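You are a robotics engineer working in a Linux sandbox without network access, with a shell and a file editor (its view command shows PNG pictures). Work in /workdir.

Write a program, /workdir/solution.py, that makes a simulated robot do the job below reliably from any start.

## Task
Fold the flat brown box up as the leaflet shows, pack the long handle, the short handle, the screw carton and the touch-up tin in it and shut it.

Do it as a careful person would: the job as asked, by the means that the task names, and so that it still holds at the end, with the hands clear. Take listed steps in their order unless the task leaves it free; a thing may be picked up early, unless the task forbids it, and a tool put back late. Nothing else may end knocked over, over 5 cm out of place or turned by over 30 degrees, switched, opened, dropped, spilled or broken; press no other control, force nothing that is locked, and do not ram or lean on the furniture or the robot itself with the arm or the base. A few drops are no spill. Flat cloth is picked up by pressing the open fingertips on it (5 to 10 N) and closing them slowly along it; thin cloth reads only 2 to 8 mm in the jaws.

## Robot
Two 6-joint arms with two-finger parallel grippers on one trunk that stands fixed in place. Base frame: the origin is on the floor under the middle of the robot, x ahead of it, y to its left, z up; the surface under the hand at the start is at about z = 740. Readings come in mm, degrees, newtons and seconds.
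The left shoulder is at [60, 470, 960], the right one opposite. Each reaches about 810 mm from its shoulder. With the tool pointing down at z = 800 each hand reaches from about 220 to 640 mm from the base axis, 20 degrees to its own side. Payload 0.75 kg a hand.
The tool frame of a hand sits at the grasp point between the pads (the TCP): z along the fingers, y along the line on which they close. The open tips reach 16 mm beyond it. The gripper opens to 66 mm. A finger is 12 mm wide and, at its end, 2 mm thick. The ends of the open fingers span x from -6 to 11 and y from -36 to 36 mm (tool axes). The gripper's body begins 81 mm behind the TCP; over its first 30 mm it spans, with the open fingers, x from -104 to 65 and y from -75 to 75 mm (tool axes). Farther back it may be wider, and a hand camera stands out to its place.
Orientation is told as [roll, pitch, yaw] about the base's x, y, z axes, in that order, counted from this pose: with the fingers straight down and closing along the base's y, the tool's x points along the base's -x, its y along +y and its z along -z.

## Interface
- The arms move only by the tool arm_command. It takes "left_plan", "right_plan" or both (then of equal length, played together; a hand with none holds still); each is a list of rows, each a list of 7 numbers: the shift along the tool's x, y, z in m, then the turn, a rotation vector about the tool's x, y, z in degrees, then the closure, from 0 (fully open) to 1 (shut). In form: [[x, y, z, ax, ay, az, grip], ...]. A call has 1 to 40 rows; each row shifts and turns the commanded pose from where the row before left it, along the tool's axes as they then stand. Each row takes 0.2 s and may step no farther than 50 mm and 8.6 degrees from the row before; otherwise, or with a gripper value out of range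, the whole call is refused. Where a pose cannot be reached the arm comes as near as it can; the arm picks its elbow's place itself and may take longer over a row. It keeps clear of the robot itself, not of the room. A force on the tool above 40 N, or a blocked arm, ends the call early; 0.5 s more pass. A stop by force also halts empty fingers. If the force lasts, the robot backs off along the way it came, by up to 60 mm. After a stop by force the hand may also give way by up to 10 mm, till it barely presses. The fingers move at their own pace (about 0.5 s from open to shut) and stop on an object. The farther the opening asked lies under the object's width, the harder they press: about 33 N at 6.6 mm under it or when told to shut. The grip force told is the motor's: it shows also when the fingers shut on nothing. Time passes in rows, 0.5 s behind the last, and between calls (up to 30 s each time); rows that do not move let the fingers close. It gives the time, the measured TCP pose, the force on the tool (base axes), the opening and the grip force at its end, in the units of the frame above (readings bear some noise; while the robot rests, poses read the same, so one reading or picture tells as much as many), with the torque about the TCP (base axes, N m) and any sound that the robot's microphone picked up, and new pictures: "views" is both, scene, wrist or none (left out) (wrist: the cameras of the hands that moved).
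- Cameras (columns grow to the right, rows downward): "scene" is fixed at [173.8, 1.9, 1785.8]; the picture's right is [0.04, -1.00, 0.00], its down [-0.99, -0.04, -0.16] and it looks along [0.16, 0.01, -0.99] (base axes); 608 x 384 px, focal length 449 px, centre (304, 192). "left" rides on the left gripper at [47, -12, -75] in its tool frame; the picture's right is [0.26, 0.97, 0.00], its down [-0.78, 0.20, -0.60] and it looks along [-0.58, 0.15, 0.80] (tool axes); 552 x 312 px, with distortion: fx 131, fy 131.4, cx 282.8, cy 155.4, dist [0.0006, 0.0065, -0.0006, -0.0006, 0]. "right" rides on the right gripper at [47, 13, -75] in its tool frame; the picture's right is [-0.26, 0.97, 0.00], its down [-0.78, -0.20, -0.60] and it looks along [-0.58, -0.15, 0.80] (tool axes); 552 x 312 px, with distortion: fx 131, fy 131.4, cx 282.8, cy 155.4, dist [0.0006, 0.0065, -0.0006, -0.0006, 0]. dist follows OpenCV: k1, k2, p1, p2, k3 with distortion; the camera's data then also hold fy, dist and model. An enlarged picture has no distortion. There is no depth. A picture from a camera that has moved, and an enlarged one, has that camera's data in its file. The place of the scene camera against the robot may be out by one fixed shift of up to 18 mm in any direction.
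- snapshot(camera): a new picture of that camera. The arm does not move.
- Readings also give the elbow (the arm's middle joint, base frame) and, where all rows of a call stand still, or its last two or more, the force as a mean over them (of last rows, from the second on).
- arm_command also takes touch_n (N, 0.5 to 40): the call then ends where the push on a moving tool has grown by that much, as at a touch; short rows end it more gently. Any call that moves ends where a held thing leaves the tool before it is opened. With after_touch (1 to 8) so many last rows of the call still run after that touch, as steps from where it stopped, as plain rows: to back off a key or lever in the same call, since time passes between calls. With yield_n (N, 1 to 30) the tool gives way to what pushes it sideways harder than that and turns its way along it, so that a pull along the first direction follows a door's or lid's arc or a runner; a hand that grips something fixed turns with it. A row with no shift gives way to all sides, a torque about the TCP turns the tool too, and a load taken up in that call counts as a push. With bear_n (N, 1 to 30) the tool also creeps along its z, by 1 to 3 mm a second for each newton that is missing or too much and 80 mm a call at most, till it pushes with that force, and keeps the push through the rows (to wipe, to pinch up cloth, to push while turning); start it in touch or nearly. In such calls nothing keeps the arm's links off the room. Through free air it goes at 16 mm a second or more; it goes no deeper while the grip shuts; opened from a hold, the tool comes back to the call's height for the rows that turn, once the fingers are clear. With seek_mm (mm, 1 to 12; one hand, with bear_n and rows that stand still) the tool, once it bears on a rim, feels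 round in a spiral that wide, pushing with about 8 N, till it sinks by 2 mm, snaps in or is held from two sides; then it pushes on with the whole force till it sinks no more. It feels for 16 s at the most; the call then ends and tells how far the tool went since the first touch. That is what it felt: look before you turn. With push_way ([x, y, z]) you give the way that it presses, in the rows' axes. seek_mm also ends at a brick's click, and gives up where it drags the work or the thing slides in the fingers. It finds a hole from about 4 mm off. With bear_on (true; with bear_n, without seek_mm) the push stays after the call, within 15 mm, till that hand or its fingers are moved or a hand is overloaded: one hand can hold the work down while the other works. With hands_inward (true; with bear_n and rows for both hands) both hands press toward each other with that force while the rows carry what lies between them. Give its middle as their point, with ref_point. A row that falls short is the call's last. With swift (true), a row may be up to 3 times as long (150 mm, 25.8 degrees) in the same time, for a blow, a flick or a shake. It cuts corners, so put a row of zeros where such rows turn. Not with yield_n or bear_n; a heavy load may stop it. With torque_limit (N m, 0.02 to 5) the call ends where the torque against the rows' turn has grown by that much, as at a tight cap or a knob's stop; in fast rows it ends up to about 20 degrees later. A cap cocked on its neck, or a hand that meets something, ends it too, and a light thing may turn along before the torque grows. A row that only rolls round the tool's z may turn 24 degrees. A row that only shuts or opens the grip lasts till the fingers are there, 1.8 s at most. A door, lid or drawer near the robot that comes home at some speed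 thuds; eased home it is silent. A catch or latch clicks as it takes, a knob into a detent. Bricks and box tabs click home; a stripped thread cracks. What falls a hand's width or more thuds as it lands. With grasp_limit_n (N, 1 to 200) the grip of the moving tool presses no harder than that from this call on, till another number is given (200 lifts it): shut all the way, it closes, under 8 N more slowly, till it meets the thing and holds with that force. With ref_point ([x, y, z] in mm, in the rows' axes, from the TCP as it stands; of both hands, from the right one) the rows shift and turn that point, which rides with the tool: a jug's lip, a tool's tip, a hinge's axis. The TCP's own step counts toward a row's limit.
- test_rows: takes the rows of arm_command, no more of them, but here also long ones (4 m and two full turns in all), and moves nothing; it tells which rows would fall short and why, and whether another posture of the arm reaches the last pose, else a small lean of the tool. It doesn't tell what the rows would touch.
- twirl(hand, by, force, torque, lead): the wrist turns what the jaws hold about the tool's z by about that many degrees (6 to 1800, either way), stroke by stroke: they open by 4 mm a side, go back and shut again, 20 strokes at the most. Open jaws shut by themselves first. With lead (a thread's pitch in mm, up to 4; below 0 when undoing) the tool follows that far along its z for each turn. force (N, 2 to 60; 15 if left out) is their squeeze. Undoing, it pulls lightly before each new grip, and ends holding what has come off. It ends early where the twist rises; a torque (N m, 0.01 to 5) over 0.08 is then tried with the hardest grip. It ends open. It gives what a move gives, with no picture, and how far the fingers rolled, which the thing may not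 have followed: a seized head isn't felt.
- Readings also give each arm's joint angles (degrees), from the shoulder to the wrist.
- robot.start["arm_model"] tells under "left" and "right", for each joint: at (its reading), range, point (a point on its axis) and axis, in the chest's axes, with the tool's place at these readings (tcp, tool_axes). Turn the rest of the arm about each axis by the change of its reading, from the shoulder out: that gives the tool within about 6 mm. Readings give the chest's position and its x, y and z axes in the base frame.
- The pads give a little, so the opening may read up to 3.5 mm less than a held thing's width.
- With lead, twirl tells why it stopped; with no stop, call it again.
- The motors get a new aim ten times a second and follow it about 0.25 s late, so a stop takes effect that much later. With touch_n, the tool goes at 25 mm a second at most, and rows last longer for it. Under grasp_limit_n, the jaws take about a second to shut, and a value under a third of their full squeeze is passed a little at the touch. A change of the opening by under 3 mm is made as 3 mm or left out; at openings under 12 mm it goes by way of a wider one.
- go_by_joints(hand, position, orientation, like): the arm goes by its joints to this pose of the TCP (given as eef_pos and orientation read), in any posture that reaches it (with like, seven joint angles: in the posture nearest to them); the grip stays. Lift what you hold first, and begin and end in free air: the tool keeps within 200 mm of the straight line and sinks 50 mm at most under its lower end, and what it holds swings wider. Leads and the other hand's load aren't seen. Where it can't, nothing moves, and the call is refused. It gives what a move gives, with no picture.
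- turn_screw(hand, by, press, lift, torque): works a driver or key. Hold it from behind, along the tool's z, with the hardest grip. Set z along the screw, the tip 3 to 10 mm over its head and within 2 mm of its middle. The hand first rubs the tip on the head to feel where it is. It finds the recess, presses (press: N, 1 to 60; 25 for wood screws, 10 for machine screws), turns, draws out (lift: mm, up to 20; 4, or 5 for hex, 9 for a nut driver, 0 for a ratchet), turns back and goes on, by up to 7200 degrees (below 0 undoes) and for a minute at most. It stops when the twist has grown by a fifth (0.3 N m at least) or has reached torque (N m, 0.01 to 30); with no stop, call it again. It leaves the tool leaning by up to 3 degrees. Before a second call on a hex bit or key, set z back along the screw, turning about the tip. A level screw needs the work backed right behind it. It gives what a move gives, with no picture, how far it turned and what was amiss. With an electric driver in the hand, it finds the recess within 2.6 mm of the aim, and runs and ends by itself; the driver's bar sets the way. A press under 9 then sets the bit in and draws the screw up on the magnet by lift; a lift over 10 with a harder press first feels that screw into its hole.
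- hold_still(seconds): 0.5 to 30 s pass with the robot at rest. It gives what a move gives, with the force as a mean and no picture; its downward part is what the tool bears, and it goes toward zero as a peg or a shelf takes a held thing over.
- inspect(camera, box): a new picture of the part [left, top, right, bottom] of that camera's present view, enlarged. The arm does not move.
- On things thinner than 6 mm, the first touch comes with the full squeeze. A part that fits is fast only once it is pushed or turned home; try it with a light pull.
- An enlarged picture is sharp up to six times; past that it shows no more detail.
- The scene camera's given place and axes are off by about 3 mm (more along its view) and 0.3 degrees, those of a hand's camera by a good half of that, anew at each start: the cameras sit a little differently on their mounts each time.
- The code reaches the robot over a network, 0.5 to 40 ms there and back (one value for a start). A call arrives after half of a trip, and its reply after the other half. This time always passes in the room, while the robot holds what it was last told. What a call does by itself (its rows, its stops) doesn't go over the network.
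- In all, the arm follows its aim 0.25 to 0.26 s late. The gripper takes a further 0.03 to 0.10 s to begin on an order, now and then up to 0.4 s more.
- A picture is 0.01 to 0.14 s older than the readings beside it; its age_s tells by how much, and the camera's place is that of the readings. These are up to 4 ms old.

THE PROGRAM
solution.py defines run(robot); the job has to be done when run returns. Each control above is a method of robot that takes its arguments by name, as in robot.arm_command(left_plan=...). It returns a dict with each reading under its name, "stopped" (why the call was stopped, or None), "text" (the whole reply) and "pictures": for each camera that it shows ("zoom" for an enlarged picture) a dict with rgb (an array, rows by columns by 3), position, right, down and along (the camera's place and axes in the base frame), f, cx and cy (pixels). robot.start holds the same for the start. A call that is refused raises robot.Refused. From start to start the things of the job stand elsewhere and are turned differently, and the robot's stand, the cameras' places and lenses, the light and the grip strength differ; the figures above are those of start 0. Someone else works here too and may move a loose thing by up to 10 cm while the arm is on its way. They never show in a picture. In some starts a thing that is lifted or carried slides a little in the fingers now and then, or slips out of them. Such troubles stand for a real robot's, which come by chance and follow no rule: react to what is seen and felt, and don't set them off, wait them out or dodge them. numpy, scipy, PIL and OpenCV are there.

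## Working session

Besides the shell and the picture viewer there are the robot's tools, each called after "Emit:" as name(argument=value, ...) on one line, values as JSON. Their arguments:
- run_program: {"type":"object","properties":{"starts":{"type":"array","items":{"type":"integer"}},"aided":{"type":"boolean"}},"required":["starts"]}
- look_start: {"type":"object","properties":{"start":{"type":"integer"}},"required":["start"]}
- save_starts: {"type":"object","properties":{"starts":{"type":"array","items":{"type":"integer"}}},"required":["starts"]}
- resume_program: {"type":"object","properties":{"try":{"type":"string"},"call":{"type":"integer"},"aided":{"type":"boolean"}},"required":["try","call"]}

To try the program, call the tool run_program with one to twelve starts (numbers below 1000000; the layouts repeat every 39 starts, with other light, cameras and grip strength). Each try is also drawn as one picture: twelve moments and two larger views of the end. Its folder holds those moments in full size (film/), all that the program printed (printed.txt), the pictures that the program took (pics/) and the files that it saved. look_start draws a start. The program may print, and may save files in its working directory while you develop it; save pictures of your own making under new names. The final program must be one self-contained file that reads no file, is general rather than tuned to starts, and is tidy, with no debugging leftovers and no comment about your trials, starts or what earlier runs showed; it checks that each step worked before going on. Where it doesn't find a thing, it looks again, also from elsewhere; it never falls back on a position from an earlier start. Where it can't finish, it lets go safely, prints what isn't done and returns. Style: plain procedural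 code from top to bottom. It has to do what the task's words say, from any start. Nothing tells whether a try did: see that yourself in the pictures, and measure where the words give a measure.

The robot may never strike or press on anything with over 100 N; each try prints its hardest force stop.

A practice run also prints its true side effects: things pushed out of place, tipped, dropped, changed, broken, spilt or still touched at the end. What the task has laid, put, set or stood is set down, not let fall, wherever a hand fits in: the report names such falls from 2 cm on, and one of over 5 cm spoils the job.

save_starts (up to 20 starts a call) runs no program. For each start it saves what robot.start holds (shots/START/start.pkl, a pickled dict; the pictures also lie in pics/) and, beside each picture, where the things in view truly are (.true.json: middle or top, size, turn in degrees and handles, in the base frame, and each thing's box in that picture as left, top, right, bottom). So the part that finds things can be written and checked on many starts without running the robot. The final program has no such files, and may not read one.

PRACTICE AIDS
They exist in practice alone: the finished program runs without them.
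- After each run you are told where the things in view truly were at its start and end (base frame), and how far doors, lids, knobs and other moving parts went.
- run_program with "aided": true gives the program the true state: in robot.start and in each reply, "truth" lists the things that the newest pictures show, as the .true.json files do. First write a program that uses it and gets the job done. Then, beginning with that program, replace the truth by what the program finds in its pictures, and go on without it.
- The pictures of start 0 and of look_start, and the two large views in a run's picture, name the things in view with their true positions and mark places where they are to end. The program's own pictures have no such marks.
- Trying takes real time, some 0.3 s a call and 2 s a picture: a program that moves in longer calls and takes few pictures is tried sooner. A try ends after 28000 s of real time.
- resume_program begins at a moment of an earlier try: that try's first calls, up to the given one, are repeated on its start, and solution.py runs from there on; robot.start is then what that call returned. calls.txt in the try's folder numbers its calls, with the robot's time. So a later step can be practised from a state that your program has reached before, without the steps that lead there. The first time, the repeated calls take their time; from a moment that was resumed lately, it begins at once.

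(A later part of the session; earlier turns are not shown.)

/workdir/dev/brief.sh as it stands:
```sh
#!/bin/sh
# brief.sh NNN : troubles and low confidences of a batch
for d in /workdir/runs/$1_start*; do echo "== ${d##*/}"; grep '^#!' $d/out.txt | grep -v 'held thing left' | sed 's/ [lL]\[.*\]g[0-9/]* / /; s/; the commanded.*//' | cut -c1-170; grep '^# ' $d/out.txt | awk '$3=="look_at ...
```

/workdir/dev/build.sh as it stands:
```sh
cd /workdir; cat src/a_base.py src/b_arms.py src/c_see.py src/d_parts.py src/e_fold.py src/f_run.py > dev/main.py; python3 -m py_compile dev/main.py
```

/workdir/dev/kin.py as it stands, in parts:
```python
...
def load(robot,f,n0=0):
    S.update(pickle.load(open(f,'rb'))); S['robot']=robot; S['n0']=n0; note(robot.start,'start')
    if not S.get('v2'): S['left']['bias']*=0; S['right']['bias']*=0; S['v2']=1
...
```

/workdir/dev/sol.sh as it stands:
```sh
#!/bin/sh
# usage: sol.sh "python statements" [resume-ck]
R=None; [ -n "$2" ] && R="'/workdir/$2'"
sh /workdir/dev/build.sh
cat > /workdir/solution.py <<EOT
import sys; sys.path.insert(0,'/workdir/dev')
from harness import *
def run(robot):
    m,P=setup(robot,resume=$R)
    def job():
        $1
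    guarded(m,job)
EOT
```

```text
truly, at the start (base frame, mm): flat brown box middle [427.0, 132.0, 741.0], turned 13.0 degrees; long handle middle [391.0, -121.0, 748.0], turned -158.0 degrees; flat brown box inside top [427.0, 134.0, 743.0], turned 13.0 degrees; short handle middle [552.0, -302.0, 748.0], turned 86.0 degrees; screw carton middle [518.0, -125.0, 750.0], turned 33.0 degrees; touch-up tin middle [609.0, -47.0, 751.0], turned -70.0 degrees; flat brown box left side middle [305.0, 103.0, 741.0], turned to 0.0 degrees (shut 90.0, open 0.0); flat brown box left front ear middle [332.0, -11.0, 741.0], turned to -0.0 degrees (shut 90.0, open 0.0); flat brown box front wall middle [454.0, 20.0, 741.0], turned to -0.0 degrees (shut 90.0, open 0.0); flat brown box left back ear middle [279.0, 215.0, 741.0], turned to 0.0 degrees (shut 90.0, open 0.0); flat brown box wall top middle [461.0, -7.0, 741.0], turned to -0.0 degrees (shut 90.0, open 0.0); flat brown box back wall middle [401.0, 245.0, 741.0], turned to -0.0 degrees (shut 90.0, open 0.0); flat brown box inner wall middle [467.0, -33.0, 741.0], turned to -0.0 degrees (shut 90.0, open 0.0); flat brown box right side middle [550.0, 162.0, 741.0], turned to 0.0 degrees (shut 90.0, open 0.0); flat brown box right front ear middle [577.0, 47.0, 741.0], turned to -0.0 degrees (shut 90.0, open 0.0); flat brown box left lid wing middle [262.0, 329.0, 741.0], turned to 0.0 degrees (shut 90.0, open 0.0)
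truly, at the end (base frame, mm): flat brown box middle [421.0, -68.0, 741.0], turned -3.0 degrees; long handle middle [428.0, -14.0, 751.0], turned 176.0 degrees; flat brown box inside top [421.0, -67.0, 743.0], turned -3.0 degrees; short handle middle [397.0, -64.0, 751.0], turned -3.0 degrees; flat brown box wall top middle [416.0, -157.0, 790.0], turned to 84.1 degrees (shut 90.0, open 0.0); flat brown box front wall middle [416.0, -160.0, 766.0], turned to 89.4 degrees (shut 90.0, open 0.0); flat brown box lid flap middle [416.0, -149.0, 770.0], turned to 87.7 degrees (shut 90.0, open 0.0); flat brown box inner wall middle [416.0, -153.0, 767.0], turned to 95.0 degrees (shut 90.0, open 0.0); flat brown box right front ear middle [488.0, -161.0, 766.0], turned to 89.6 degrees (shut 90.0, open 0.0); flat brown box lid middle [421.0, -62.0, 789.0], turned to 92.1 degrees (shut 90.0, open 0.0); flat brown box left lid wing middle [325.0, -60.0, 771.0], turned to 93.3 degrees (shut 90.0, open 0.0); flat brown box right lid wing middle [515.0, -70.0, 771.0], turned to 98.0 degrees (shut 90.0, open 0.0); flat brown box left side middle [320.0, -63.0, 766.0], turned to 91.3 degrees (shut 90.0, open 0.0); flat brown box right side middle [522.0, -74.0, 766.0], turned to 89.6 degrees (shut 90.0, open 0.0); flat brown box back wall middle [425.0, 24.0, 766.0], turned to 87.9 degrees (shut 90.0, open 0.0); flat brown box left back ear middle [351.0, 21.0, 765.0], turned to 95.6 degrees (shut 90.0, open 0.0)
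truly, parts that move: flat brown box left side turns from 90 (shut) to 0 (open) degrees: 0 at the start, 0 to 146.8 on the way, 91.3 at the end; flat brown box left front ear turns from 90 (shut) to 0 (open) degrees: -0 at the start, -23.6 to 157.1 on the way, 89.6 at the end; flat brown box front wall turns from 90 (shut) to 0 (open) degrees: -0 at the start, -0 to 90.6 on the way, 89.4 at the end; flat brown box left back ear turns from 90 (shut) to 0 (open) degrees: 0 at the start, -23.9 to 172 on the way, 95.6 at the end; flat brown box wall top turns from 90 (shut) to 0 (open) degrees: -0 at the start, -0 to 87 on the way, 84.1 at the end; flat brown box back wall turns from 90 (shut) to 0 (open) degrees: -0 at the start, -2 to 90.7 on the way, 87.9 at the end; flat brown box inner wall turns from 90 (shut) to 0 (open) degrees: -0 at the start, -0 to 110.8 on the way, 95 at the end; flat brown box right side turns from 90 (shut) to 0 (open) degrees: 0 at the start, 0 to 146.7 on the way, 89.6 at the end
The box is folded, packed and shut.

start 3018: the program ran to its end; ended at 1064 s after 451 calls; force stops 0; side effects: none; picture: runs/120_start3018/film.png
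truly, at the start (base frame, mm): flat brown box middle [307.0, 169.0, 741.0], turned 1.0 degrees; long handle middle [398.0, -191.0, 748.0], turned -33.0 degrees; flat brown box inside top [307.0, 171.0, 743.0], turned 1.0 degrees; short handle middle [254.0, -271.0, 748.0], turned -153.0 degrees; screw carton middle [509.0, -342.0, 750.0], turned 12.0 degrees; touch-up tin middle [358.0, -287.0, 751.0], turned 38.0 degrees; packed carton middle [715.0, -352.0, 890.0], turned -95.0 degrees; packed carton middle [715.0, -360.0, 790.0], turned -86.0 degrees; flat brown box front wall middle [309.0, 53.0, 741.0], turned to -0.0 degrees (shut 90.0, open 0.0); flat brown box wall top middle [310.0, 26.0, 741.0], turned to -0.0 degrees (shut 90.0, open 0.0); flat brown box inner wall middle [310.0, -1.0, 741.0], turned to 0.0 degrees (shut 90.0, open 0.0); flat brown box left front ear middle [184.0, 49.0, 741.0], turned to -0.0 degrees (shut 90.0, open 0.0); flat brown box left side middle [181.0, 167.0, 741.0], turned to 0.0 degrees (shut 90.0, open 0.0); flat brown box right front ear middle [435.0, 54.0, 741.0], turned to -0.0 degrees (shut 90.0, open 0.0); flat brown box right side middle [433.0, 171.0, 741.0], turned to 0.0 degrees (shut 90.0, open 0.0); flat brown box back wall middle [305.0, 285.0, 741.0], turned to -0.0 degrees (shut 90.0, open 0.0)
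truly, at the end (base frame, mm): flat brown box middle [399.0, -59.0, 741.0], turned -3.0 degrees; flat brown box inside top [399.0, -57.0, 743.0], turned -3.0 degrees; flat brown box wall top middle [395.0, -147.0, 790.0], turned to 87.7 degrees (shut 90.0, open 0.0); flat brown box front wall middle [395.0, -151.0, 766.0], turned to 89.4 degrees (shut 90.0, open 0.0); flat brown box lid flap middle [395.0, -139.0, 770.0], turned to 87.7 degrees (shut 90.0, open 0.0); flat brown box inner wall middle [395.0, -144.0, 766.0], turned to 91.5 degrees (shut 90.0, open 0.0); flat brown box right front ear middle [467.0, -151.0, 766.0], turned to 89.6 degrees (shut 90.0, open 0.0); flat brown box lid middle [399.0, -52.0, 789.0], turned to 92.0 degrees (shut 90.0, open 0.0); flat brown box right lid wing middle [493.0, -60.0, 771.0], turned to 98.1 degrees (shut 90.0, open 0.0); flat brown box right side middle [501.0, -64.0, 766.0], turned to 89.6 degrees (shut 90.0, open 0.0); flat brown box left lid wing middle [303.0, -51.0, 771.0], turned to 93.2 degrees (shut 90.0, open 0.0); flat brown box left side middle [298.0, -54.0, 766.0], turned to 91.6 degrees (shut 90.0, open 0.0); flat brown box back wall middle [403.0, 33.0, 766.0], turned to 88.0 degrees (shut 90.0, open 0.0); flat brown box left back ear middle [329.0, 30.0, 765.0], turned to 96.4 degrees (shut 90.0, open 0.0); flat brown box right back ear middle [478.0, 23.0, 766.0], turned to 94.6 degrees (shut 90.0, open 0.0); leaflet middle [685.0, 126.0, 873.0], turned -94.0 degrees
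truly, parts that move: flat brown box front wall turns from 90 (shut) to 0 (open) degrees: -0 at the start, -0 to 90.6 on the way, 89.4 at the end; flat brown box wall top turns from 90 (shut) to 0 (open) degrees: -0 at the start, -0 to 97.7 on the way, 87.7 at the end; flat brown box inner wall turns from 90 (shut) to 0 (open) degrees: 0 at the start, 0 to 110 on the way, 91.5 at the end; flat brown box left front ear turns from 90 (shut) to 0 (open) degrees: -0 at the start, -27 to 155.9 on the way, 89.6 at the end; flat brown box left side turns from 90 (shut) to 0 (open) degrees: 0 at the start, 0 to 148 on the way, 91.6 at the end; flat brown box right front ear turns from 90 (shut) to 0 (open) degrees: -0 at the start, -29.9 to 151.4 on the way, 89.6 at the end; flat brown box right side turns from 90 (shut) to 0 (open) degrees: 0 at the start, 0 to 147.6 on the way, 89.6 at the end; flat brown box back wall turns from 90 (shut) to 0 (open) degrees: -0 at the start, -3.6 to 90.7 on the way, 88 at the end
Moving the long handle: stopped in row 3 (right hand): the held thing left the tool; the commanded pose is now the measured one
The box is folded, packed and shut.

start 3019: the program ran to its end; ended at 1041 s after 786 calls; force stops 0; side effects: none; picture: runs/120_start3019/film.png
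truly, at the start (base frame, mm): flat brown box middle [434.0, 152.0, 741.0], turned -10.0 degrees; long handle middle [465.0, -144.0, 748.0], turned -118.0 degrees; flat brown box inside top [435.0, 154.0, 743.0], turned -10.0 degrees; short handle middle [222.0, -222.0, 748.0], turned -90.0 degrees; screw carton middle [366.0, -347.0, 750.0], turned -125.0 degrees; touch-up tin middle [563.0, -168.0, 751.0], turned 94.0 degrees; flat brown box front wall middle [414.0, 38.0, 741.0], turned to -0.0 degrees (shut 90.0, open 0.0); flat brown box left side middle [311.0, 175.0, 741.0], turned to 0.0 degrees (shut 90.0, open 0.0); flat brown box wall top middle [409.0, 11.0, 741.0], turned to -0.0 degrees (shut 90.0, open 0.0); flat brown box left front ear middle [290.0, 59.0, 741.0], turned to -0.0 degrees (shut 90.0, open 0.0); flat brown box inner wall middle [404.0, -15.0, 741.0], turned to 0.0 degrees (shut 90.0, open 0.0); flat brown box back wall middle [455.0, 266.0, 741.0], turned to -0.0 degrees (shut 90.0, open 0.0); flat brown box right side middle [558.0, 130.0, 741.0], turned to 0.0 degrees (shut 90.0, open 0.0); flat brown box left back ear middle [331.0, 288.0, 741.0], turned to 0.0 degrees (shut 90.0, open 0.0); flat brown box right front ear middle [537.0, 14.0, 741.0], turned to -0.0 degrees (shut 90.0, open 0.0); flat brown box right back ear middle [578.0, 243.0, 741.0], turned to 0.0 degrees (shut 90.0, open 0.0)
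truly, at the end (base frame, mm): flat brown box middle [404.0, -62.0, 741.0], turned -1.0 degrees; long handle middle [408.0, -8.0, 751.0], turned 179.0 degrees; flat brown box inside top [404.0, -60.0, 743.0], turned -1.0 degrees; flat brown box wall top middle [402.0, -150.0, 790.0], turned to 83.3 degrees (shut 90.0, open 0.0); flat brown box front wall middle [402.0, -154.0, 766.0], turned to 89.4 degrees (shut 90.0, open 0.0); flat brown box lid flap middle [402.0, -142.0, 770.0], turned to 87.6 degrees (shut 90.0, open 0.0); flat brown box inner wall middle [402.0, -146.0, 767.0], turned to 95.8 degrees (shut 90.0, open 0.0); flat brown box lid middle [404.0, -55.0, 789.0], turned to 92.1 degrees (shut 90.0, open 0.0); flat brown box right lid wing middle [498.0, -60.0, 771.0], turned to 97.9 degrees (shut 90.0, open 0.0); flat brown box right side middle [506.0, -64.0, 766.0], turned to 89.6 degrees (shut 90.0, open 0.0); flat brown box left lid wing middle [308.0, -56.0, 771.0], turned to 93.1 degrees (shut 90.0, open 0.0); flat brown box left side middle [303.0, -60.0, 766.0], turned to 91.5 degrees (shut 90.0, open 0.0); flat brown box back wall middle [406.0, 31.0, 766.0], turned to 87.9 degrees (shut 90.0, open 0.0); flat brown box left back ear middle [332.0, 25.0, 765.0], turned to 95.8 degrees (shut 90.0, open 0.0); flat brown box right back ear middle [481.0, 23.0, 766.0], turned to 93.8 degrees (shut 90.0, open 0.0); packed carton middle [715.0, -352.0, 890.0], turned -95.0 degrees
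truly, parts that move: flat brown box front wall turns from 90 (shut) to 0 (open) degrees: -0 at the start, -0 to 90.5 on the way, 89.4 at the end; flat brown box left side turns from 90 (shut) to 0 (open) degrees: 0 at the start, 0 to 148.6 on the way, 91.5 at the end; flat brown box wall top turns from 90 (shut) to 0 (open) degrees: -0 at the start, -0 to 88 on the way, 83.3 at the end; flat brown box left front ear turns from 90 (shut) to 0 (open) degrees: -0 at the start, -27.9 to 155.9 on the way, 89.6 at the end; flat brown box inner wall turns from 90 (shut) to 0 (open) degrees: 0 at the start, 0 to 110.8 on the way, 95.8 at the end; flat brown box back wall turns from 90 (shut) to 0 (open) degrees: -0 at the start, -2.9 to 90.7 on the way, 87.9 at the end; flat brown box right side turns from 90 (shut) to 0 (open) degrees: 0 at the start, 0 to 147.6 on the way, 89.6 at the end; flat brown box left back ear turns from 90 (shut) to 0 (open) degrees: 0 at the start, -28 to 172 on the way, 95.8 at the end
The box is folded, packed and shut.

start 3020: the program ran to its end; ended at 1058 s after 441 calls; force stops 0; side effects: none; picture: runs/120_start3020/film.png
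truly, at the start (base frame, mm): flat brown box middle [486.0, 228.0, 741.0], turned 14.0 degrees; long handle middle [484.0, -58.0, 748.0], turned 147.0 degrees; flat brown box inside top [485.0, 230.0, 743.0], turned 14.0 degrees; short handle middle [324.0, -216.0, 748.0], turned -40.0 degrees; screw carton middle [550.0, -249.0, 750.0], turned -170.0 degrees; touch-up tin middle [423.0, -240.0, 751.0], turned -53.0 degrees; flat brown box left front ear middle [391.0, 84.0, 741.0], turned to -0.0 degrees (shut 90.0, open 0.0); flat brown box left side middle [363.0, 198.0, 741.0], turned to 0.0 degrees (shut 90.0, open 0.0); flat brown box front wall middle [513.0, 115.0, 741.0], turned to -0.0 degrees (shut 90.0, open 0.0); flat brown box wall top middle [519.0, 89.0, 741.0], turned to -0.0 degrees (shut 90.0, open 0.0); flat brown box inner wall middle [525.0, 63.0, 741.0], turned to 0.0 degrees (shut 90.0, open 0.0); flat brown box left back ear middle [337.0, 311.0, 741.0], turned to 0.0 degrees (shut 90.0, open 0.0); flat brown box back wall middle [459.0, 340.0, 741.0], turned to -0.0 degrees (shut 90.0, open 0.0); flat brown box right front ear middle [635.0, 143.0, 741.0], turned to -0.0 degrees (shut 90.0, open 0.0); flat brown box right side middle [608.0, 257.0, 741.0], turned to 0.0 degrees (shut 90.0, open 0.0); flat brown box left lid wing middle [319.0, 424.0, 741.0], turned to 0.0 degrees (shut 90.0, open 0.0)
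truly, at the end (base frame, mm): flat brown box middle [396.0, -58.0, 741.0], turned -5.0 degrees; flat brown box inside top [396.0, -56.0, 743.0], turned -5.0 degrees; flat brown box wall top middle [389.0, -146.0, 790.0], turned to 83.1 degrees (shut 90.0, open 0.0); flat brown box front wall middle [389.0, -150.0, 766.0], turned to 89.4 degrees (shut 90.0, open 0.0); flat brown box lid flap middle [390.0, -138.0, 769.0], turned to 87.5 degrees (shut 90.0, open 0.0); flat brown box inner wall middle [389.0, -143.0, 767.0], turned to 96.0 degrees (shut 90.0, open 0.0); flat brown box lid middle [397.0, -52.0, 789.0], turned to 92.3 degrees (shut 90.0, open 0.0); flat brown box right lid wing middle [490.0, -62.0, 771.0], turned to 98.0 degrees (shut 90.0, open 0.0); flat brown box right side middle [497.0, -66.0, 766.0], turned to 89.6 degrees (shut 90.0, open 0.0); flat brown box left lid wing middle [301.0, -47.0, 770.0], turned to 93.5 degrees (shut 90.0, open 0.0); flat brown box left side middle [296.0, -50.0, 766.0], turned to 91.5 degrees (shut 90.0, open 0.0); flat brown box back wall middle [404.0, 34.0, 766.0], turned to 88.0 degrees (shut 90.0, open 0.0); flat brown box left back ear middle [329.0, 33.0, 765.0], turned to 96.2 degrees (shut 90.0, open 0.0); flat brown box right back ear middle [478.0, 22.0, 766.0], turned to 94.5 degrees (shut 90.0, open 0.0); leaflet middle [772.0, 137.0, 873.0], turned -95.0 degrees; packed carton middle [815.0, -252.0, 890.0], turned -95.0 degrees
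truly, parts that move: flat brown box left front ear turns from 90 (shut) to 0 (open) degrees: -0 at the start, -26.3 to 157.5 on the way, 89.6 at the end; flat brown box left side turns from 90 (shut) to 0 (open) degrees: 0 at the start, 0 to 147.9 on the way, 91.5 at the end; flat brown box front wall turns from 90 (shut) to 0 (open) degrees: -0 at the start, -0 to 90.6 on the way, 89.4 at the end; flat brown box wall top turns from 90 (shut) to 0 (open) degrees: -0 at the start, -0 to 86.1 on the way, 83.1 at the end; flat brown box inner wall turns from 90 (shut) to 0 (open) degrees: 0 at the start, 0 to 110.4 on the way, 96 at the end; flat brown box left back ear turns from 90 (shut) to 0 (open) degrees: 0 at the start, -26.6 to 172 on the way, 96.2 at the end; flat brown box back wall turns from 90 (shut) to 0 (open) degrees: -0 at the start, -5.7 to 90.7 on the way, 88 at the end; flat brown box right front ear turns from 90 (shut) to 0 (open) degrees: -0 at the start, -25.6 to 145.6 on the way, 89.6 at the end
The box is folded, packed and shut.
```

```bash
cd /workdir; python3 - <<'E'
import glob,json,cv2,numpy as np
tiles=[]
for s in range(3009,3021):
    d=f'runs/120_start{s}'; best=None
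    for j in sorted(glob.glob(d+'/pics/*_zoom.json'),key=lambda p:int(p.split('/')[-1].split('_')[0])):
        c=json.load(open(j)); p=c.get('position') or c.get('camera',{}).get('position')
        if p and 950<p[2]<1020 and 330<p[0]<470 and -150<p[1]<20: best=j
    im=cv2.imread(best[:-4]+'png'); im=cv2.resize(im,(360,270)); im=np.clip(im*(125/im.mean()),0,255).astype(np.uint8)
    cv2.putText(im,str(s)+' #'+best.split('/')[-1].split('_')[0],(5,22),0,.7,(0,0,255),2); tiles.append(im)
cv2.imwrite('dev/packed120.png',np.vstack([np.hstack(tiles[i:i+4]) for i in range(0,12,4)]))
E
ls runs/120_start3010 runs/120_start3010/film; grep -n -i 'stop' runs/120_start3010/calls.txt | cut -c1-250 | head; grep -n -i 'stop\|left the' runs/120_start3018/calls.txt | cut -c1-250 | head; sed -n 1,3p runs/120_start3010/calls.txt | cut -c1-200; grep -c test_rows runs/120_start3019/calls.txt
```

```text
runs/120_start3010:
calls.txt
film
film.png
pics
printed.txt
solution.py

runs/120_start3010/film:
00_0s.png
01_37s.png
02_81s.png
03_128s.png
04_198s.png
05_280s.png
06_396s.png
07_544s.png
08_755s.png
09_888s.png
10_1038s.png
11_1155s.png
1 2.5 s go_by_joints
2 4.8 s go_by_joints
3 6.2 s arm_command
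363
```

View /workdir/dev/packed120.png

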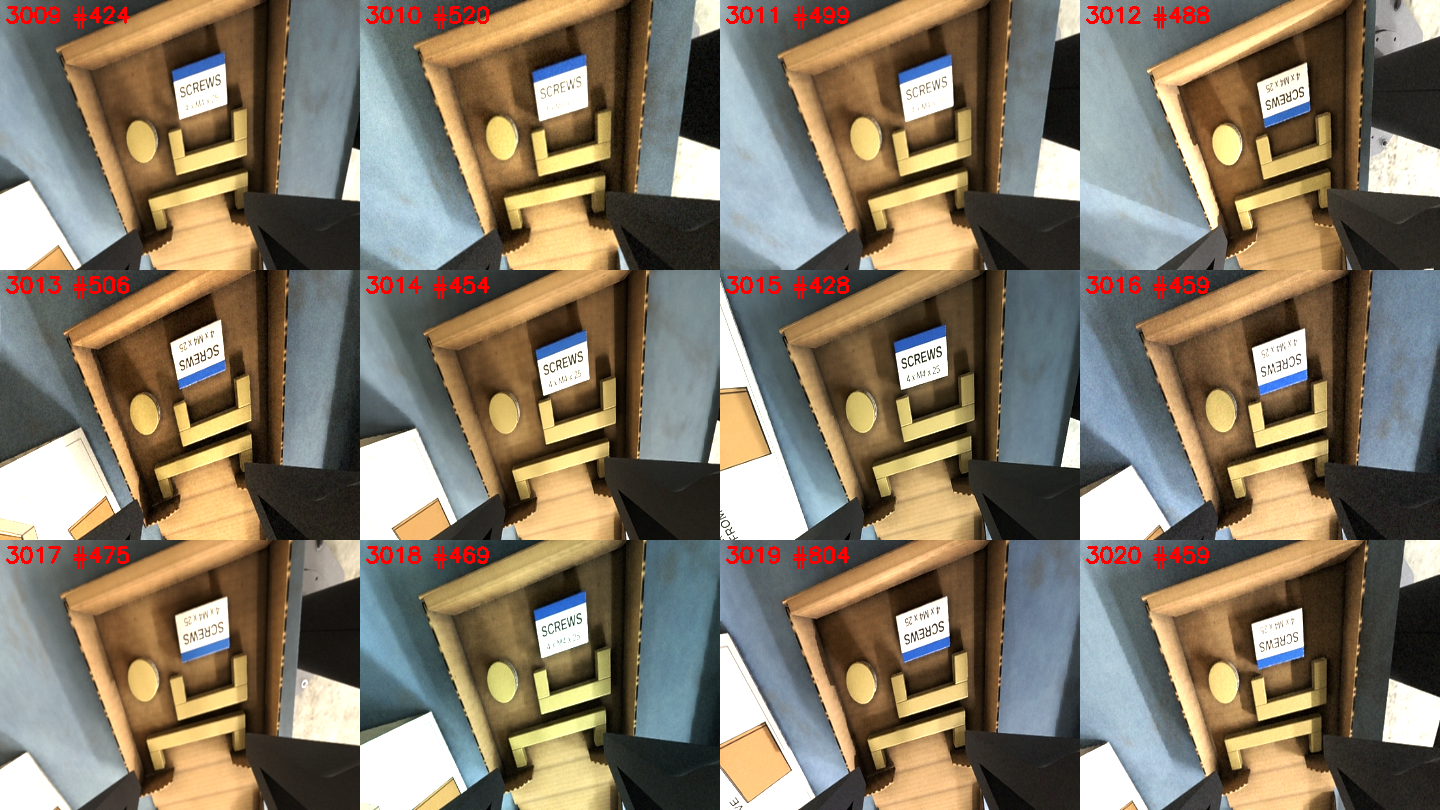

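```bash
cd /workdir; python3 - <<'E'
import glob,cv2,numpy as np
T=[]
for s in range(3009,3021):
    im=cv2.imread(sorted(glob.glob(f'runs/120_start{s}/film/*.png'))[-1]); im=cv2.resize(im,(360,int(360*im.shape[0]/im.shape[1]))); cv2.putText(im,str(s),(5,22),0,.7,(0,0,255),2); T.append(im)
cv2.imwrite('dev/end120.png',np.vstack([np.hstack(T[i:i+4]) for i in range(0,12,4)]))
E
sh dev/sol.sh "m.run(P)"
```

```text
(no output)
```

Emit:
run_program(starts=[3010,3018], aided=true)

```text
start 3010: the program ran to its end; ended at 1208 s after 516 calls; force stops 0; side effects: short handle was dropped, not set down; short handle was let fall 7 cm into its place; picture: runs/121_start3010/film.png
truly, at the start (base frame, mm): flat brown box middle [451.0, 159.0, 741.0], turned 31.0 degrees; long handle middle [353.0, -78.0, 748.0], turned 16.0 degrees; flat brown box inside top [450.0, 160.0, 743.0], turned 31.0 degrees; short handle middle [385.0, -224.0, 748.0], turned -72.0 degrees; screw carton middle [520.0, -193.0, 750.0], turned -7.0 degrees; touch-up tin middle [473.0, -95.0, 751.0], turned -73.0 degrees; flat brown box left side middle [343.0, 94.0, 741.0], turned to 0.0 degrees (shut 90.0, open 0.0); flat brown box left front ear middle [404.0, -7.0, 741.0], turned to -0.0 degrees (shut 90.0, open 0.0); flat brown box left back ear middle [284.0, 192.0, 741.0], turned to 0.0 degrees (shut 90.0, open 0.0); flat brown box front wall middle [511.0, 60.0, 741.0], turned to -0.0 degrees (shut 90.0, open 0.0); flat brown box back wall middle [391.0, 258.0, 741.0], turned to -0.0 degrees (shut 90.0, open 0.0); flat brown box wall top middle [525.0, 36.0, 741.0], turned to -0.0 degrees (shut 90.0, open 0.0); flat brown box inner wall middle [539.0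, 13.0, 741.0], turned to 0.0 degrees (shut 90.0, open 0.0); flat brown box left lid wing middle [233.0, 295.0, 741.0], turned to 0.0 degrees (shut 90.0, open 0.0); flat brown box right side middle [558.0, 224.0, 741.0], turned to 0.0 degrees (shut 90.0, open 0.0); flat brown box lid middle [334.0, 352.0, 741.0], turned to 0.0 degrees (shut 90.0, open 0.0)
truly, at the end (base frame, mm): flat brown box middle [394.0, -70.0, 741.0], turned -2.0 degrees; flat brown box inside top [394.0, -69.0, 743.0], turned -2.0 degrees; flat brown box wall top middle [391.0, -159.0, 790.0], turned to 84.5 degrees (shut 90.0, open 0.0); flat brown box front wall middle [390.0, -162.0, 766.0], turned to 89.4 degrees (shut 90.0, open 0.0); flat brown box lid flap middle [391.0, -151.0, 770.0], turned to 87.6 degrees (shut 90.0, open 0.0); flat brown box inner wall middle [391.0, -155.0, 767.0], turned to 94.6 degrees (shut 90.0, open 0.0); flat brown box right front ear middle [463.0, -161.0, 766.0], turned to 89.6 degrees (shut 90.0, open 0.0); flat brown box lid middle [394.0, -64.0, 789.0], turned to 92.1 degrees (shut 90.0, open 0.0); flat brown box right lid wing middle [488.0, -70.0, 771.0], turned to 98.2 degrees (shut 90.0, open 0.0); flat brown box left lid wing middle [298.0, -63.0, 771.0], turned to 92.9 degrees (shut 90.0, open 0.0); flat brown box right side middle [495.0, -74.0, 766.0], turned to 89.6 degrees (shut 90.0, open 0.0); flat brown box left side middle [293.0, -67.0, 766.0], turned to 91.2 degrees (shut 90.0, open 0.0); flat brown box back wall middle [397.0, 22.0, 766.0], turned to 87.9 degrees (shut 90.0, open 0.0); flat brown box left back ear middle [323.0, 18.0, 765.0], turned to 95.1 degrees (shut 90.0, open 0.0); flat brown box right back ear middle [472.0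, 13.0, 766.0], turned to 94.0 degrees (shut 90.0, open 0.0); leaflet middle [766.0, 284.0, 873.0], turned -83.0 degrees
truly, parts that move: flat brown box left side turns from 90 (shut) to 0 (open) degrees: 0 at the start, 0 to 148.8 on the way, 91.2 at the end; flat brown box left front ear turns from 90 (shut) to 0 (open) degrees: -0 at the start, -28.4 to 157.4 on the way, 89.6 at the end; flat brown box left back ear turns from 90 (shut) to 0 (open) degrees: 0 at the start, -28.6 to 172 on the way, 95.1 at the end; flat brown box front wall turns from 90 (shut) to 0 (open) degrees: -0 at the start, -0 to 90.6 on the way, 89.4 at the end; flat brown box back wall turns from 90 (shut) to 0 (open) degrees: -0 at the start, -2.5 to 90.7 on the way, 87.9 at the end; flat brown box wall top turns from 90 (shut) to 0 (open) degrees: -0 at the start, -0 to 90.6 on the way, 84.5 at the end; flat brown box inner wall turns from 90 (shut) to 0 (open) degrees: 0 at the start, 0 to 110.8 on the way, 94.6 at the end; flat brown box left lid wing turns from 90 (shut) to 0 (open) degrees: 0 at the start, 0 to 172 on the way, 92.9 at the end

start 3018: the program ran to its end; ended at 1031 s after 424 calls; force stops 0; side effects: none; picture: runs/121_start3018/film.png
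truly, at the start (base frame, mm): flat brown box middle [307.0, 169.0, 741.0], turned 1.0 degrees; long handle middle [398.0, -191.0, 748.0], turned -33.0 degrees; flat brown box inside top [307.0, 171.0, 743.0], turned 1.0 degrees; short handle middle [254.0, -271.0, 748.0], turned -153.0 degrees; screw carton middle [509.0, -342.0, 750.0], turned 12.0 degrees; touch-up tin middle [358.0, -287.0, 751.0], turned 38.0 degrees; packed carton middle [715.0, -352.0, 890.0], turned -95.0 degrees; packed carton middle [715.0, -360.0, 790.0], turned -86.0 degrees; flat brown box front wall middle [309.0, 53.0, 741.0], turned to -0.0 degrees (shut 90.0, open 0.0); flat brown box wall top middle [310.0, 26.0, 741.0], turned to -0.0 degrees (shut 90.0, open 0.0); flat brown box inner wall middle [310.0, -1.0, 741.0], turned to 0.0 degrees (shut 90.0, open 0.0); flat brown box left front ear middle [184.0, 49.0, 741.0], turned to -0.0 degrees (shut 90.0, open 0.0); flat brown box left side middle [181.0, 167.0, 741.0], turned to 0.0 degrees (shut 90.0, open 0.0); flat brown box right front ear middle [435.0, 54.0, 741.0], turned to -0.0 degrees (shut 90.0, open 0.0); flat brown box right side middle [433.0, 171.0, 741.0], turned to 0.0 degrees (shut 90.0, open 0.0); flat brown box back wall middle [305.0, 285.0, 741.0], turned to -0.0 degrees (shut 90.0, open 0.0)
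truly, at the end (base frame, mm): flat brown box middle [395.0, -63.0, 741.0], turned -4.0 degrees; flat brown box inside top [395.0, -61.0, 743.0], turned -4.0 degrees; flat brown box wall top middle [389.0, -151.0, 790.0], turned to 86.3 degrees (shut 90.0, open 0.0); flat brown box front wall middle [389.0, -155.0, 766.0], turned to 89.4 degrees (shut 90.0, open 0.0); flat brown box lid flap middle [390.0, -143.0, 770.0], turned to 87.7 degrees (shut 90.0, open 0.0); flat brown box inner wall middle [390.0, -147.0, 766.0], turned to 92.8 degrees (shut 90.0, open 0.0); flat brown box right front ear middle [462.0, -156.0, 766.0], turned to 89.6 degrees (shut 90.0, open 0.0); flat brown box lid middle [396.0, -56.0, 789.0], turned to 92.1 degrees (shut 90.0, open 0.0); flat brown box right lid wing middle [490.0, -66.0, 771.0], turned to 98.0 degrees (shut 90.0, open 0.0); flat brown box right side middle [497.0, -70.0, 766.0], turned to 89.6 degrees (shut 90.0, open 0.0); flat brown box left lid wing middle [300.0, -53.0, 771.0], turned to 92.3 degrees (shut 90.0, open 0.0); flat brown box left side middle [295.0, -56.0, 766.0], turned to 91.5 degrees (shut 90.0, open 0.0); flat brown box back wall middle [402.0, 29.0, 766.0], turned to 88.0 degrees (shut 90.0, open 0.0); flat brown box left back ear middle [327.0, 27.0, 765.0], turned to 96.4 degrees (shut 90.0, open 0.0); flat brown box right back ear middle [476.0, 18.0, 766.0], turned to 94.6 degrees (shut 90.0, open 0.0); packed carton middle [715.0, -352.0, 890.0], turned -95.0 degrees
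truly, parts that move: flat brown box front wall turns from 90 (shut) to 0 (open) degrees: -0 at the start, -0 to 90.6 on the way, 89.4 at the end; flat brown box wall top turns from 90 (shut) to 0 (open) degrees: -0 at the start, -0 to 98.7 on the way, 86.3 at the end; flat brown box inner wall turns from 90 (shut) to 0 (open) degrees: 0 at the start, -0.1 to 110 on the way, 92.8 at the end; flat brown box left front ear turns from 90 (shut) to 0 (open) degrees: -0 at the start, -26.5 to 155.9 on the way, 89.6 at the end; flat brown box left side turns from 90 (shut) to 0 (open) degrees: 0 at the start, 0 to 147.8 on the way, 91.5 at the end; flat brown box right front ear turns from 90 (shut) to 0 (open) degrees: -0 at the start, -47.9 to 158.5 on the way, 89.6 at the end; flat brown box right side turns from 90 (shut) to 0 (open) degrees: 0 at the start, 0 to 152.4 on the way, 89.6 at the end; flat brown box back wall turns from 90 (shut) to 0 (open) degrees: -0 at the start, -4.3 to 90.7 on the way, 88 at the end
```

```bash
cd /workdir; cp fallback_120.py solution.py; N=$(ls runs | tail -1 | cut -c1-3); sh dev/brief.sh $N; for s in 3010 3018; do grep -B7 -A12 -m1 '^#! Moving' runs/${N}_start$s/out.txt | sed 's/ l\[[^R]*R/ R/' | cut -c1-190; echo; done
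```

```text
== 121_start3010
#! The box is folded, packed and shut.
279:0.84 
== 121_start3018
#! The box is folded, packed and shut.

# 371 look_at_part 3s short[418 -222]err[4 4 1]z748
372 pick_up  R[18 -184 16]e[-1 -2 -2]F[-5 -1 3]g38 
373 pick_up  R[18 -184 16]e[-0 -3 -4]F[2 1 -1]g16/21 
374 pick_up  R[18 -184 56]e[-0 -3 -5]F[-2 -0 -8]g16/21 
375 lower_into_box  R[-22 -165 56]e[0 -1 -5]F[7 6 -7]g16/20 
376 lower_into_box  R[-26 -165 93]e[-2 -2 -5]F[-1 -0 -9]g16/21 
#! 377 lower_into_box  R[-26 -33 81]e[-2 -3 11]F[-4 -5 -1]g0  stopped in row 9 (right hand): the held thing left the tool; the commanded pose is now the measured one
#! Moving the short handle: stopped in row 9 (right hand): the held thing left the tool; the commanded pose is now the measured one
378 let_go  R[-26 -33 81]e[0 0 0]F[-3 -2 -1]g0 
379 let_go  R[-26 -33 81]e[0 0 0]F[-2 -3 -0]g0 
380 let_go  R[-27 -34 108]e[-1 -1 -3]F[-2 -2 -5]g0 
381 let_go  R[-26 -32 138]e[0 1 -3]F[1 -1 -5]g0 
382 let_go  R[-26 -34 178]e[-1 -1 -3]F[-1 -2 -6]g0 
383 stand_back  L[-8 332 234]e[-1 1 -4]F[-1 -0 1]g66 R[5 -172 235]e[2 0 -2]F[10 3 0]g66 
384 swing  l[-8 333 234]e[-2 2 -4]F[-6 1 -1]g66 r[5 -173 236]e[2 -0 -2]F[9 3 0]g66 
385 swing  l[-8 333 234]e[-2 2 -4]F[-4 1 -0]g66 r[3 -173 235]e[-1 -0 -3]F[-2 -0 1]g66 
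386 stand_back  L[-7 332 234]e[-1 1 -4]F[-0 1 -2]g66 R[3 -173 235]e[-0 0 -3]F[3 1 -0]g66 
# 389 look_at_box 2s [400.5 -52.2 -1.0] err[2.2 1.4 -0.0] I92/98 sure 0.98
390 survey  R[-1 5 184]e[-1 2 -2]F[-11 -13 -4]g66 
392 survey  R[8 -371 264]e[1 1 -2]F[9 2 2]g66 
```

View /workdir/dev/end120.png

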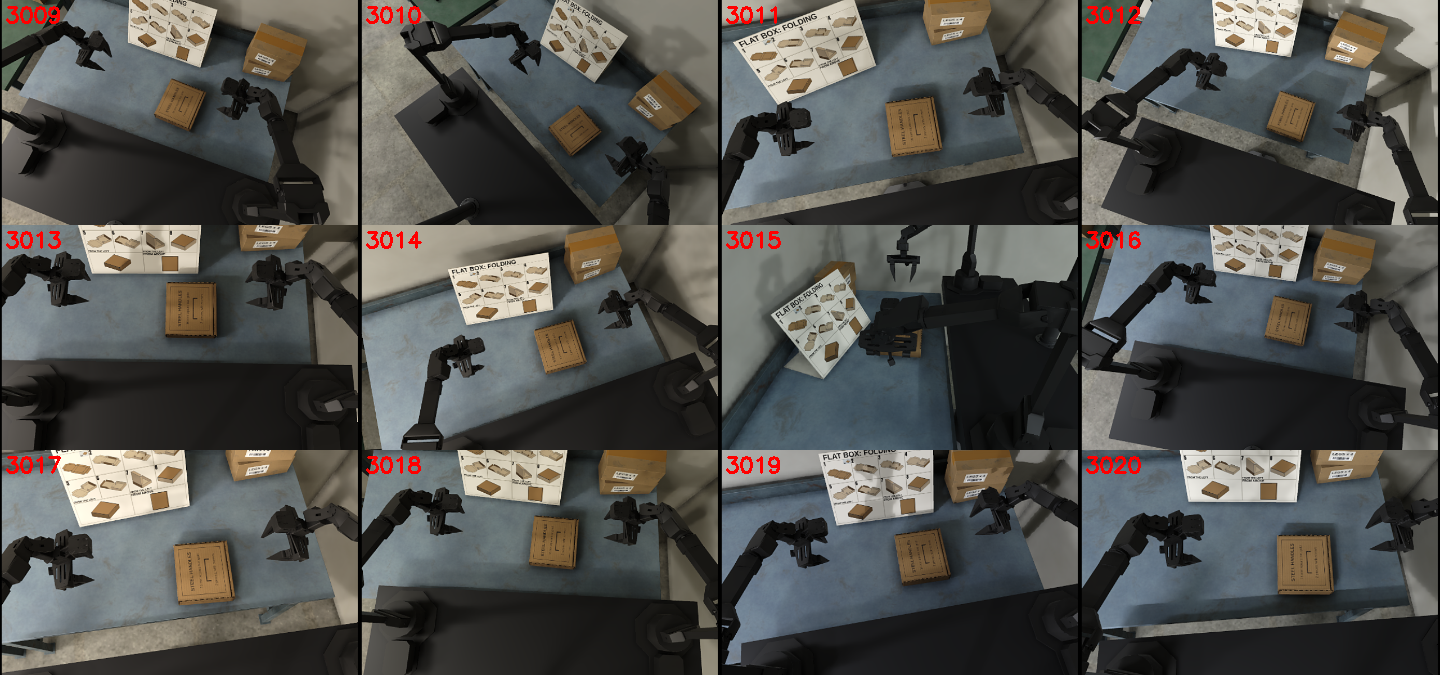

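```bash
cd /workdir; awk '$1>=390 && $1<=440 || ($1=="#" || $1=="#!") && $2>=389 && $2<=440' runs/121_start3010/out.txt | sed 's/ l\[[^R]*R/ R/' | cut -c1-170 | grep -v 'stand_back\|^39[0-9] survey' | head -40
```

```text
# 389 look_at_box 2s [400.5 -52.2 -1.0] err[2.2 1.4 -0.0] I92/98 sure 0.98
# 396 survey 7s short[374 -79]err[4 5 -180]z751 screw[406 -291]err[6 7 2]z750 touch[493 -276]err[7 8 0]z751 edge234
399 look_at_part  R[-28 -38 99]e[2 2 0]F[-7 -9 1]g66 
# 400 look_at_part 3s short[373 -81]err[3 3 180]z751
401 pick_up  R[-32 -41 21]e[-1 -0 0]F[1 1 3]g29 
402 pick_up  R[-32 -42 21]e[-1 -1 -2]F[2 1 0]g16/20 
#! 403 pick_up  R[-33 -40 85]e[-2 1 -13]F[3 4 0]g0  stopped in row 5 (right hand): the held thing left the tool; the commanded pose is now the measured one
404 let_go  R[-33 -40 85]e[-0 -0 -0]F[2 2 1]g0 
405 let_go  R[-33 -40 85]e[-0 -0 -0]F[1 1 -1]g0 
406 let_go  R[-34 -41 112]e[-2 -2 -3]F[0 -2 -5]g0 
407 let_go  R[-34 -40 141]e[-1 -1 -3]F[0 -2 -6]g0 
408 let_go  R[-33 -40 182]e[-0 0 -3]F[-1 -2 -4]g0 
410 swing  l[-6 331 238]e[0 0 0]F[1 0 3]g66 r[4 -173 235]e[1 -1 -3]F[7 3 -0]g66 
411 swing  l[-6 331 238]e[0 0 -0]F[1 -1 4]g66 r[3 -173 235]e[0 -0 -3]F[1 1 4]g66 
# 415 look_at_box 2s [401.0 -52.0 -1.0] err[2.7 1.6 -0.0] I92/98 sure 0.98
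416 survey  R[1 3 185]e[1 -0 -1]F[-11 -13 -3]g66 
418 survey  R[6 -371 267]e[1 1 -0]F[9 1 1]g66 
421 survey  R[23 -214 268]e[-0 -0 0]F[-9 -3 -4]g66 
# 422 survey 6s short[371 -83]err[5 5 -179]z751 screw[406 -291]err[6 7 2]z750 touch[493 -275]err[7 8 0]z751 edge234
425 look_at_part  R[-29 -44 99]e[-1 -0 0]F[-6 -8 0]g66 
# 426 look_at_part 3s short[372 -84]err[6 4 -179]z751
427 pick_up  R[-25 -46 21]e[1 -1 0]F[2 2 4]g28 
428 pick_up  R[-27 -49 20]e[-1 -4 -3]F[1 1 2]g16/20 
429 pick_up  R[-26 -47 92]e[0 -2 -6]F[-1 -1 -8]g16/20 
430 lower_into_box  R[-31 -32 94]e[-1 -2 -4]F[-5 -7 -3]g16/20 
431 lower_into_box  R[-32 -30 66]e[-2 -0 -4]F[2 2 0]g16/20 
# 433 glance_at_box 1s [-0.5 -0.2 0.0] err[4.9 1.6 0.6] sure 0.97
434 lower_into_box  R[-33 14 20]e[-3 -1 -3]F[-1 -2 6]g16/20 
# 436 glance_at_box 1s [-0.5 -0.2 0.0] err[4.9 1.6 0.6] sure 0.98
437 release  R[-31 16 108]e[-1 1 -1]F[-2 -2 -4]g25 
```

```bash
cd /workdir; for f in runs/*/out.txt; do grep -H 'held thing left the tool' $f | grep '^[^:]*:#! [0-9]' | grep 'pick_up\|lower_into_box\|set_down\|release\|carry_part\|put_down' | sed 's/ l\[[^R]*R/ R/; s/stopped in //; s/ (right.*//; s/runs.//; s/.out.txt:#!//'; done | cut -c1-130 | tail -40
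```

```text
090_start153 361 lower_into_box  R[105 -172 64]e[129 -9 -34]F[-3 -2 1]g0  row 1
091_start184 338 lower_into_box  R[-2 -31 100]e[1 -75 29]F[3 4 1]g0  row 16
091_start191 341 lower_into_box  R[-0 -181 100]e[3 -225 29]F[-1 -1 -0]g0  row 1
092_start203 39 pick_up  R[-167 -279 59]e[-0 0 -2]F[2 2 1]g0  row 3
094_start206 323 pick_up  R[-1 -184 61]e[3 -2 0]F[-1 -1 -1]g0  row 3
097_start226 398 pick_up  R[21 -195 61]e[2 -1 -0]F[-1 -1 -0]g0  row 3
098_start232 52 set_down  R[202 -501 32]e[2 -2 12]F[0 -1 2]g0  row 5
106_start253 39 pick_up  R[48 -271 63]e[3 0 2]F[3 2 0]g0  row 3
106_start272 43 pick_up  R[-9 -293 60]e[2 0 -1]F[1 -0 -1]g0  row 3
118_start2014 49 pick_up  R[123 -299 62]e[-0 0 1]F[3 2 -1]g0  row 3
118_start2063 371 pick_up  R[-24 -188 62]e[2 -0 1]F[0 -0 0]g0  row 3
119_start2026 49 pick_up  R[11 -357 60]e[-1 1 -1]F[-1 0 1]g0  row 3
119_start2087 39 pick_up  R[-28 -286 61]e[1 2 0]F[4 2 1]g0  row 3
121_start3010 377 lower_into_box  R[-26 -33 81]e[-2 -3 11]F[-4 -5 -1]g0  row 9
121_start3010 403 pick_up  R[-33 -40 85]e[-2 1 -13]F[3 4 0]g0  row 5
```

```bash
cd /workdir; sed -i "s/ | grep -v 'held thing left'//" dev/brief.sh; grep -n go_by_joints runs/120_start3010/calls.txt | tail -4; awk '$1>=362 && $1<=396 {printf "%s:%s:%s ",$1,$2,substr($4,1,4)}' runs/120_start3010/calls.txt; echo; awk '$1>=362 && $1<=384 {printf "%s:%s:%s ",$1,$2,substr($4,1,4)}' runs/121_start3010/calls.txt; echo; grep -n go_by_joints runs/120_start3018/calls.txt | tail -2; sed -n '/^def let_go/,/^def /p' src/b_arms.py
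```

```text
242:242 583.6 s go_by_joints
243:243 584.3 s go_by_joints
395:395 941.8 s go_by_joints
396:396 942.5 s go_by_joints
362:887.6:arm_ 363:887.6:insp 364:887.8:insp 365:892.4:arm_ 366:892.4:insp 367:892.6:insp 368:895.3:arm_ 369:901.0:arm_ 370:901.0:insp 371:901.3:insp 372:901.6:insp 373:903.0:test 374:903.0:test 375:906.3:arm_ 376:906.3:insp 377:911.0:arm_ 378:913.5:arm_ 379:914.6:arm_ 380:923.2:arm_ 381:924.5:arm_ 382:927.0:arm_ 383:927.0:insp 384:927.2:insp 385:930.0:arm_ 386:930.0:insp 387:930.3:insp 388:931.3:arm_ 389:932.8:arm_ 390:933.7:arm_ 391:935.0:arm_ 392:936.3:arm_ 393:937.8:arm_ 394:941.0:arm_ 395:941.8:go_b 396:942.5:go_b 
362:894.9:insp 363:897.8:arm_ 364:903.2:arm_ 365:903.2:insp 366:903.5:insp 367:903.7:insp 368:905.6:test 369:905.6:test 370:908.9:arm_ 371:908.9:insp 372:914.0:arm_ 373:916.5:arm_ 374:917.6:arm_ 375:926.2:arm_ 376:927.5:arm_ 377:930.4:arm_ 378:931.3:arm_ 379:932.2:arm_ 380:933.5:arm_ 381:934.9:arm_ 382:936.4:arm_ 383:939.6:arm_ 384:940.4:go_b 
326:326 812.9 s go_by_joints
327:327 813.6 s go_by_joints
def let_go():
    """After trouble: stop pressing, loosen whatever is held and take the hands straight up."""
    for loosen, rise in ((False, 0), (True, 0), (True, 30), (True, 30), (True, 40)):
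        for hand in SIDE:
            holding = state['reply'][hand + '_grasp_force'] > 3 and gap_of(hand) > 1
            gap = min(66, gap_of(hand) + 20) if loosen and holding else arms[hand]['gap']
            if aim(hand)[0][2] < TABLE + 230:
                try:
                    go(**{hand: [stay(hand, gap, rise=rise)] * 2}, step=10, rubbing=True, grasp_limit_n=200)
                except Trouble as trouble:
                    print(f'While letting go: {trouble}')
```

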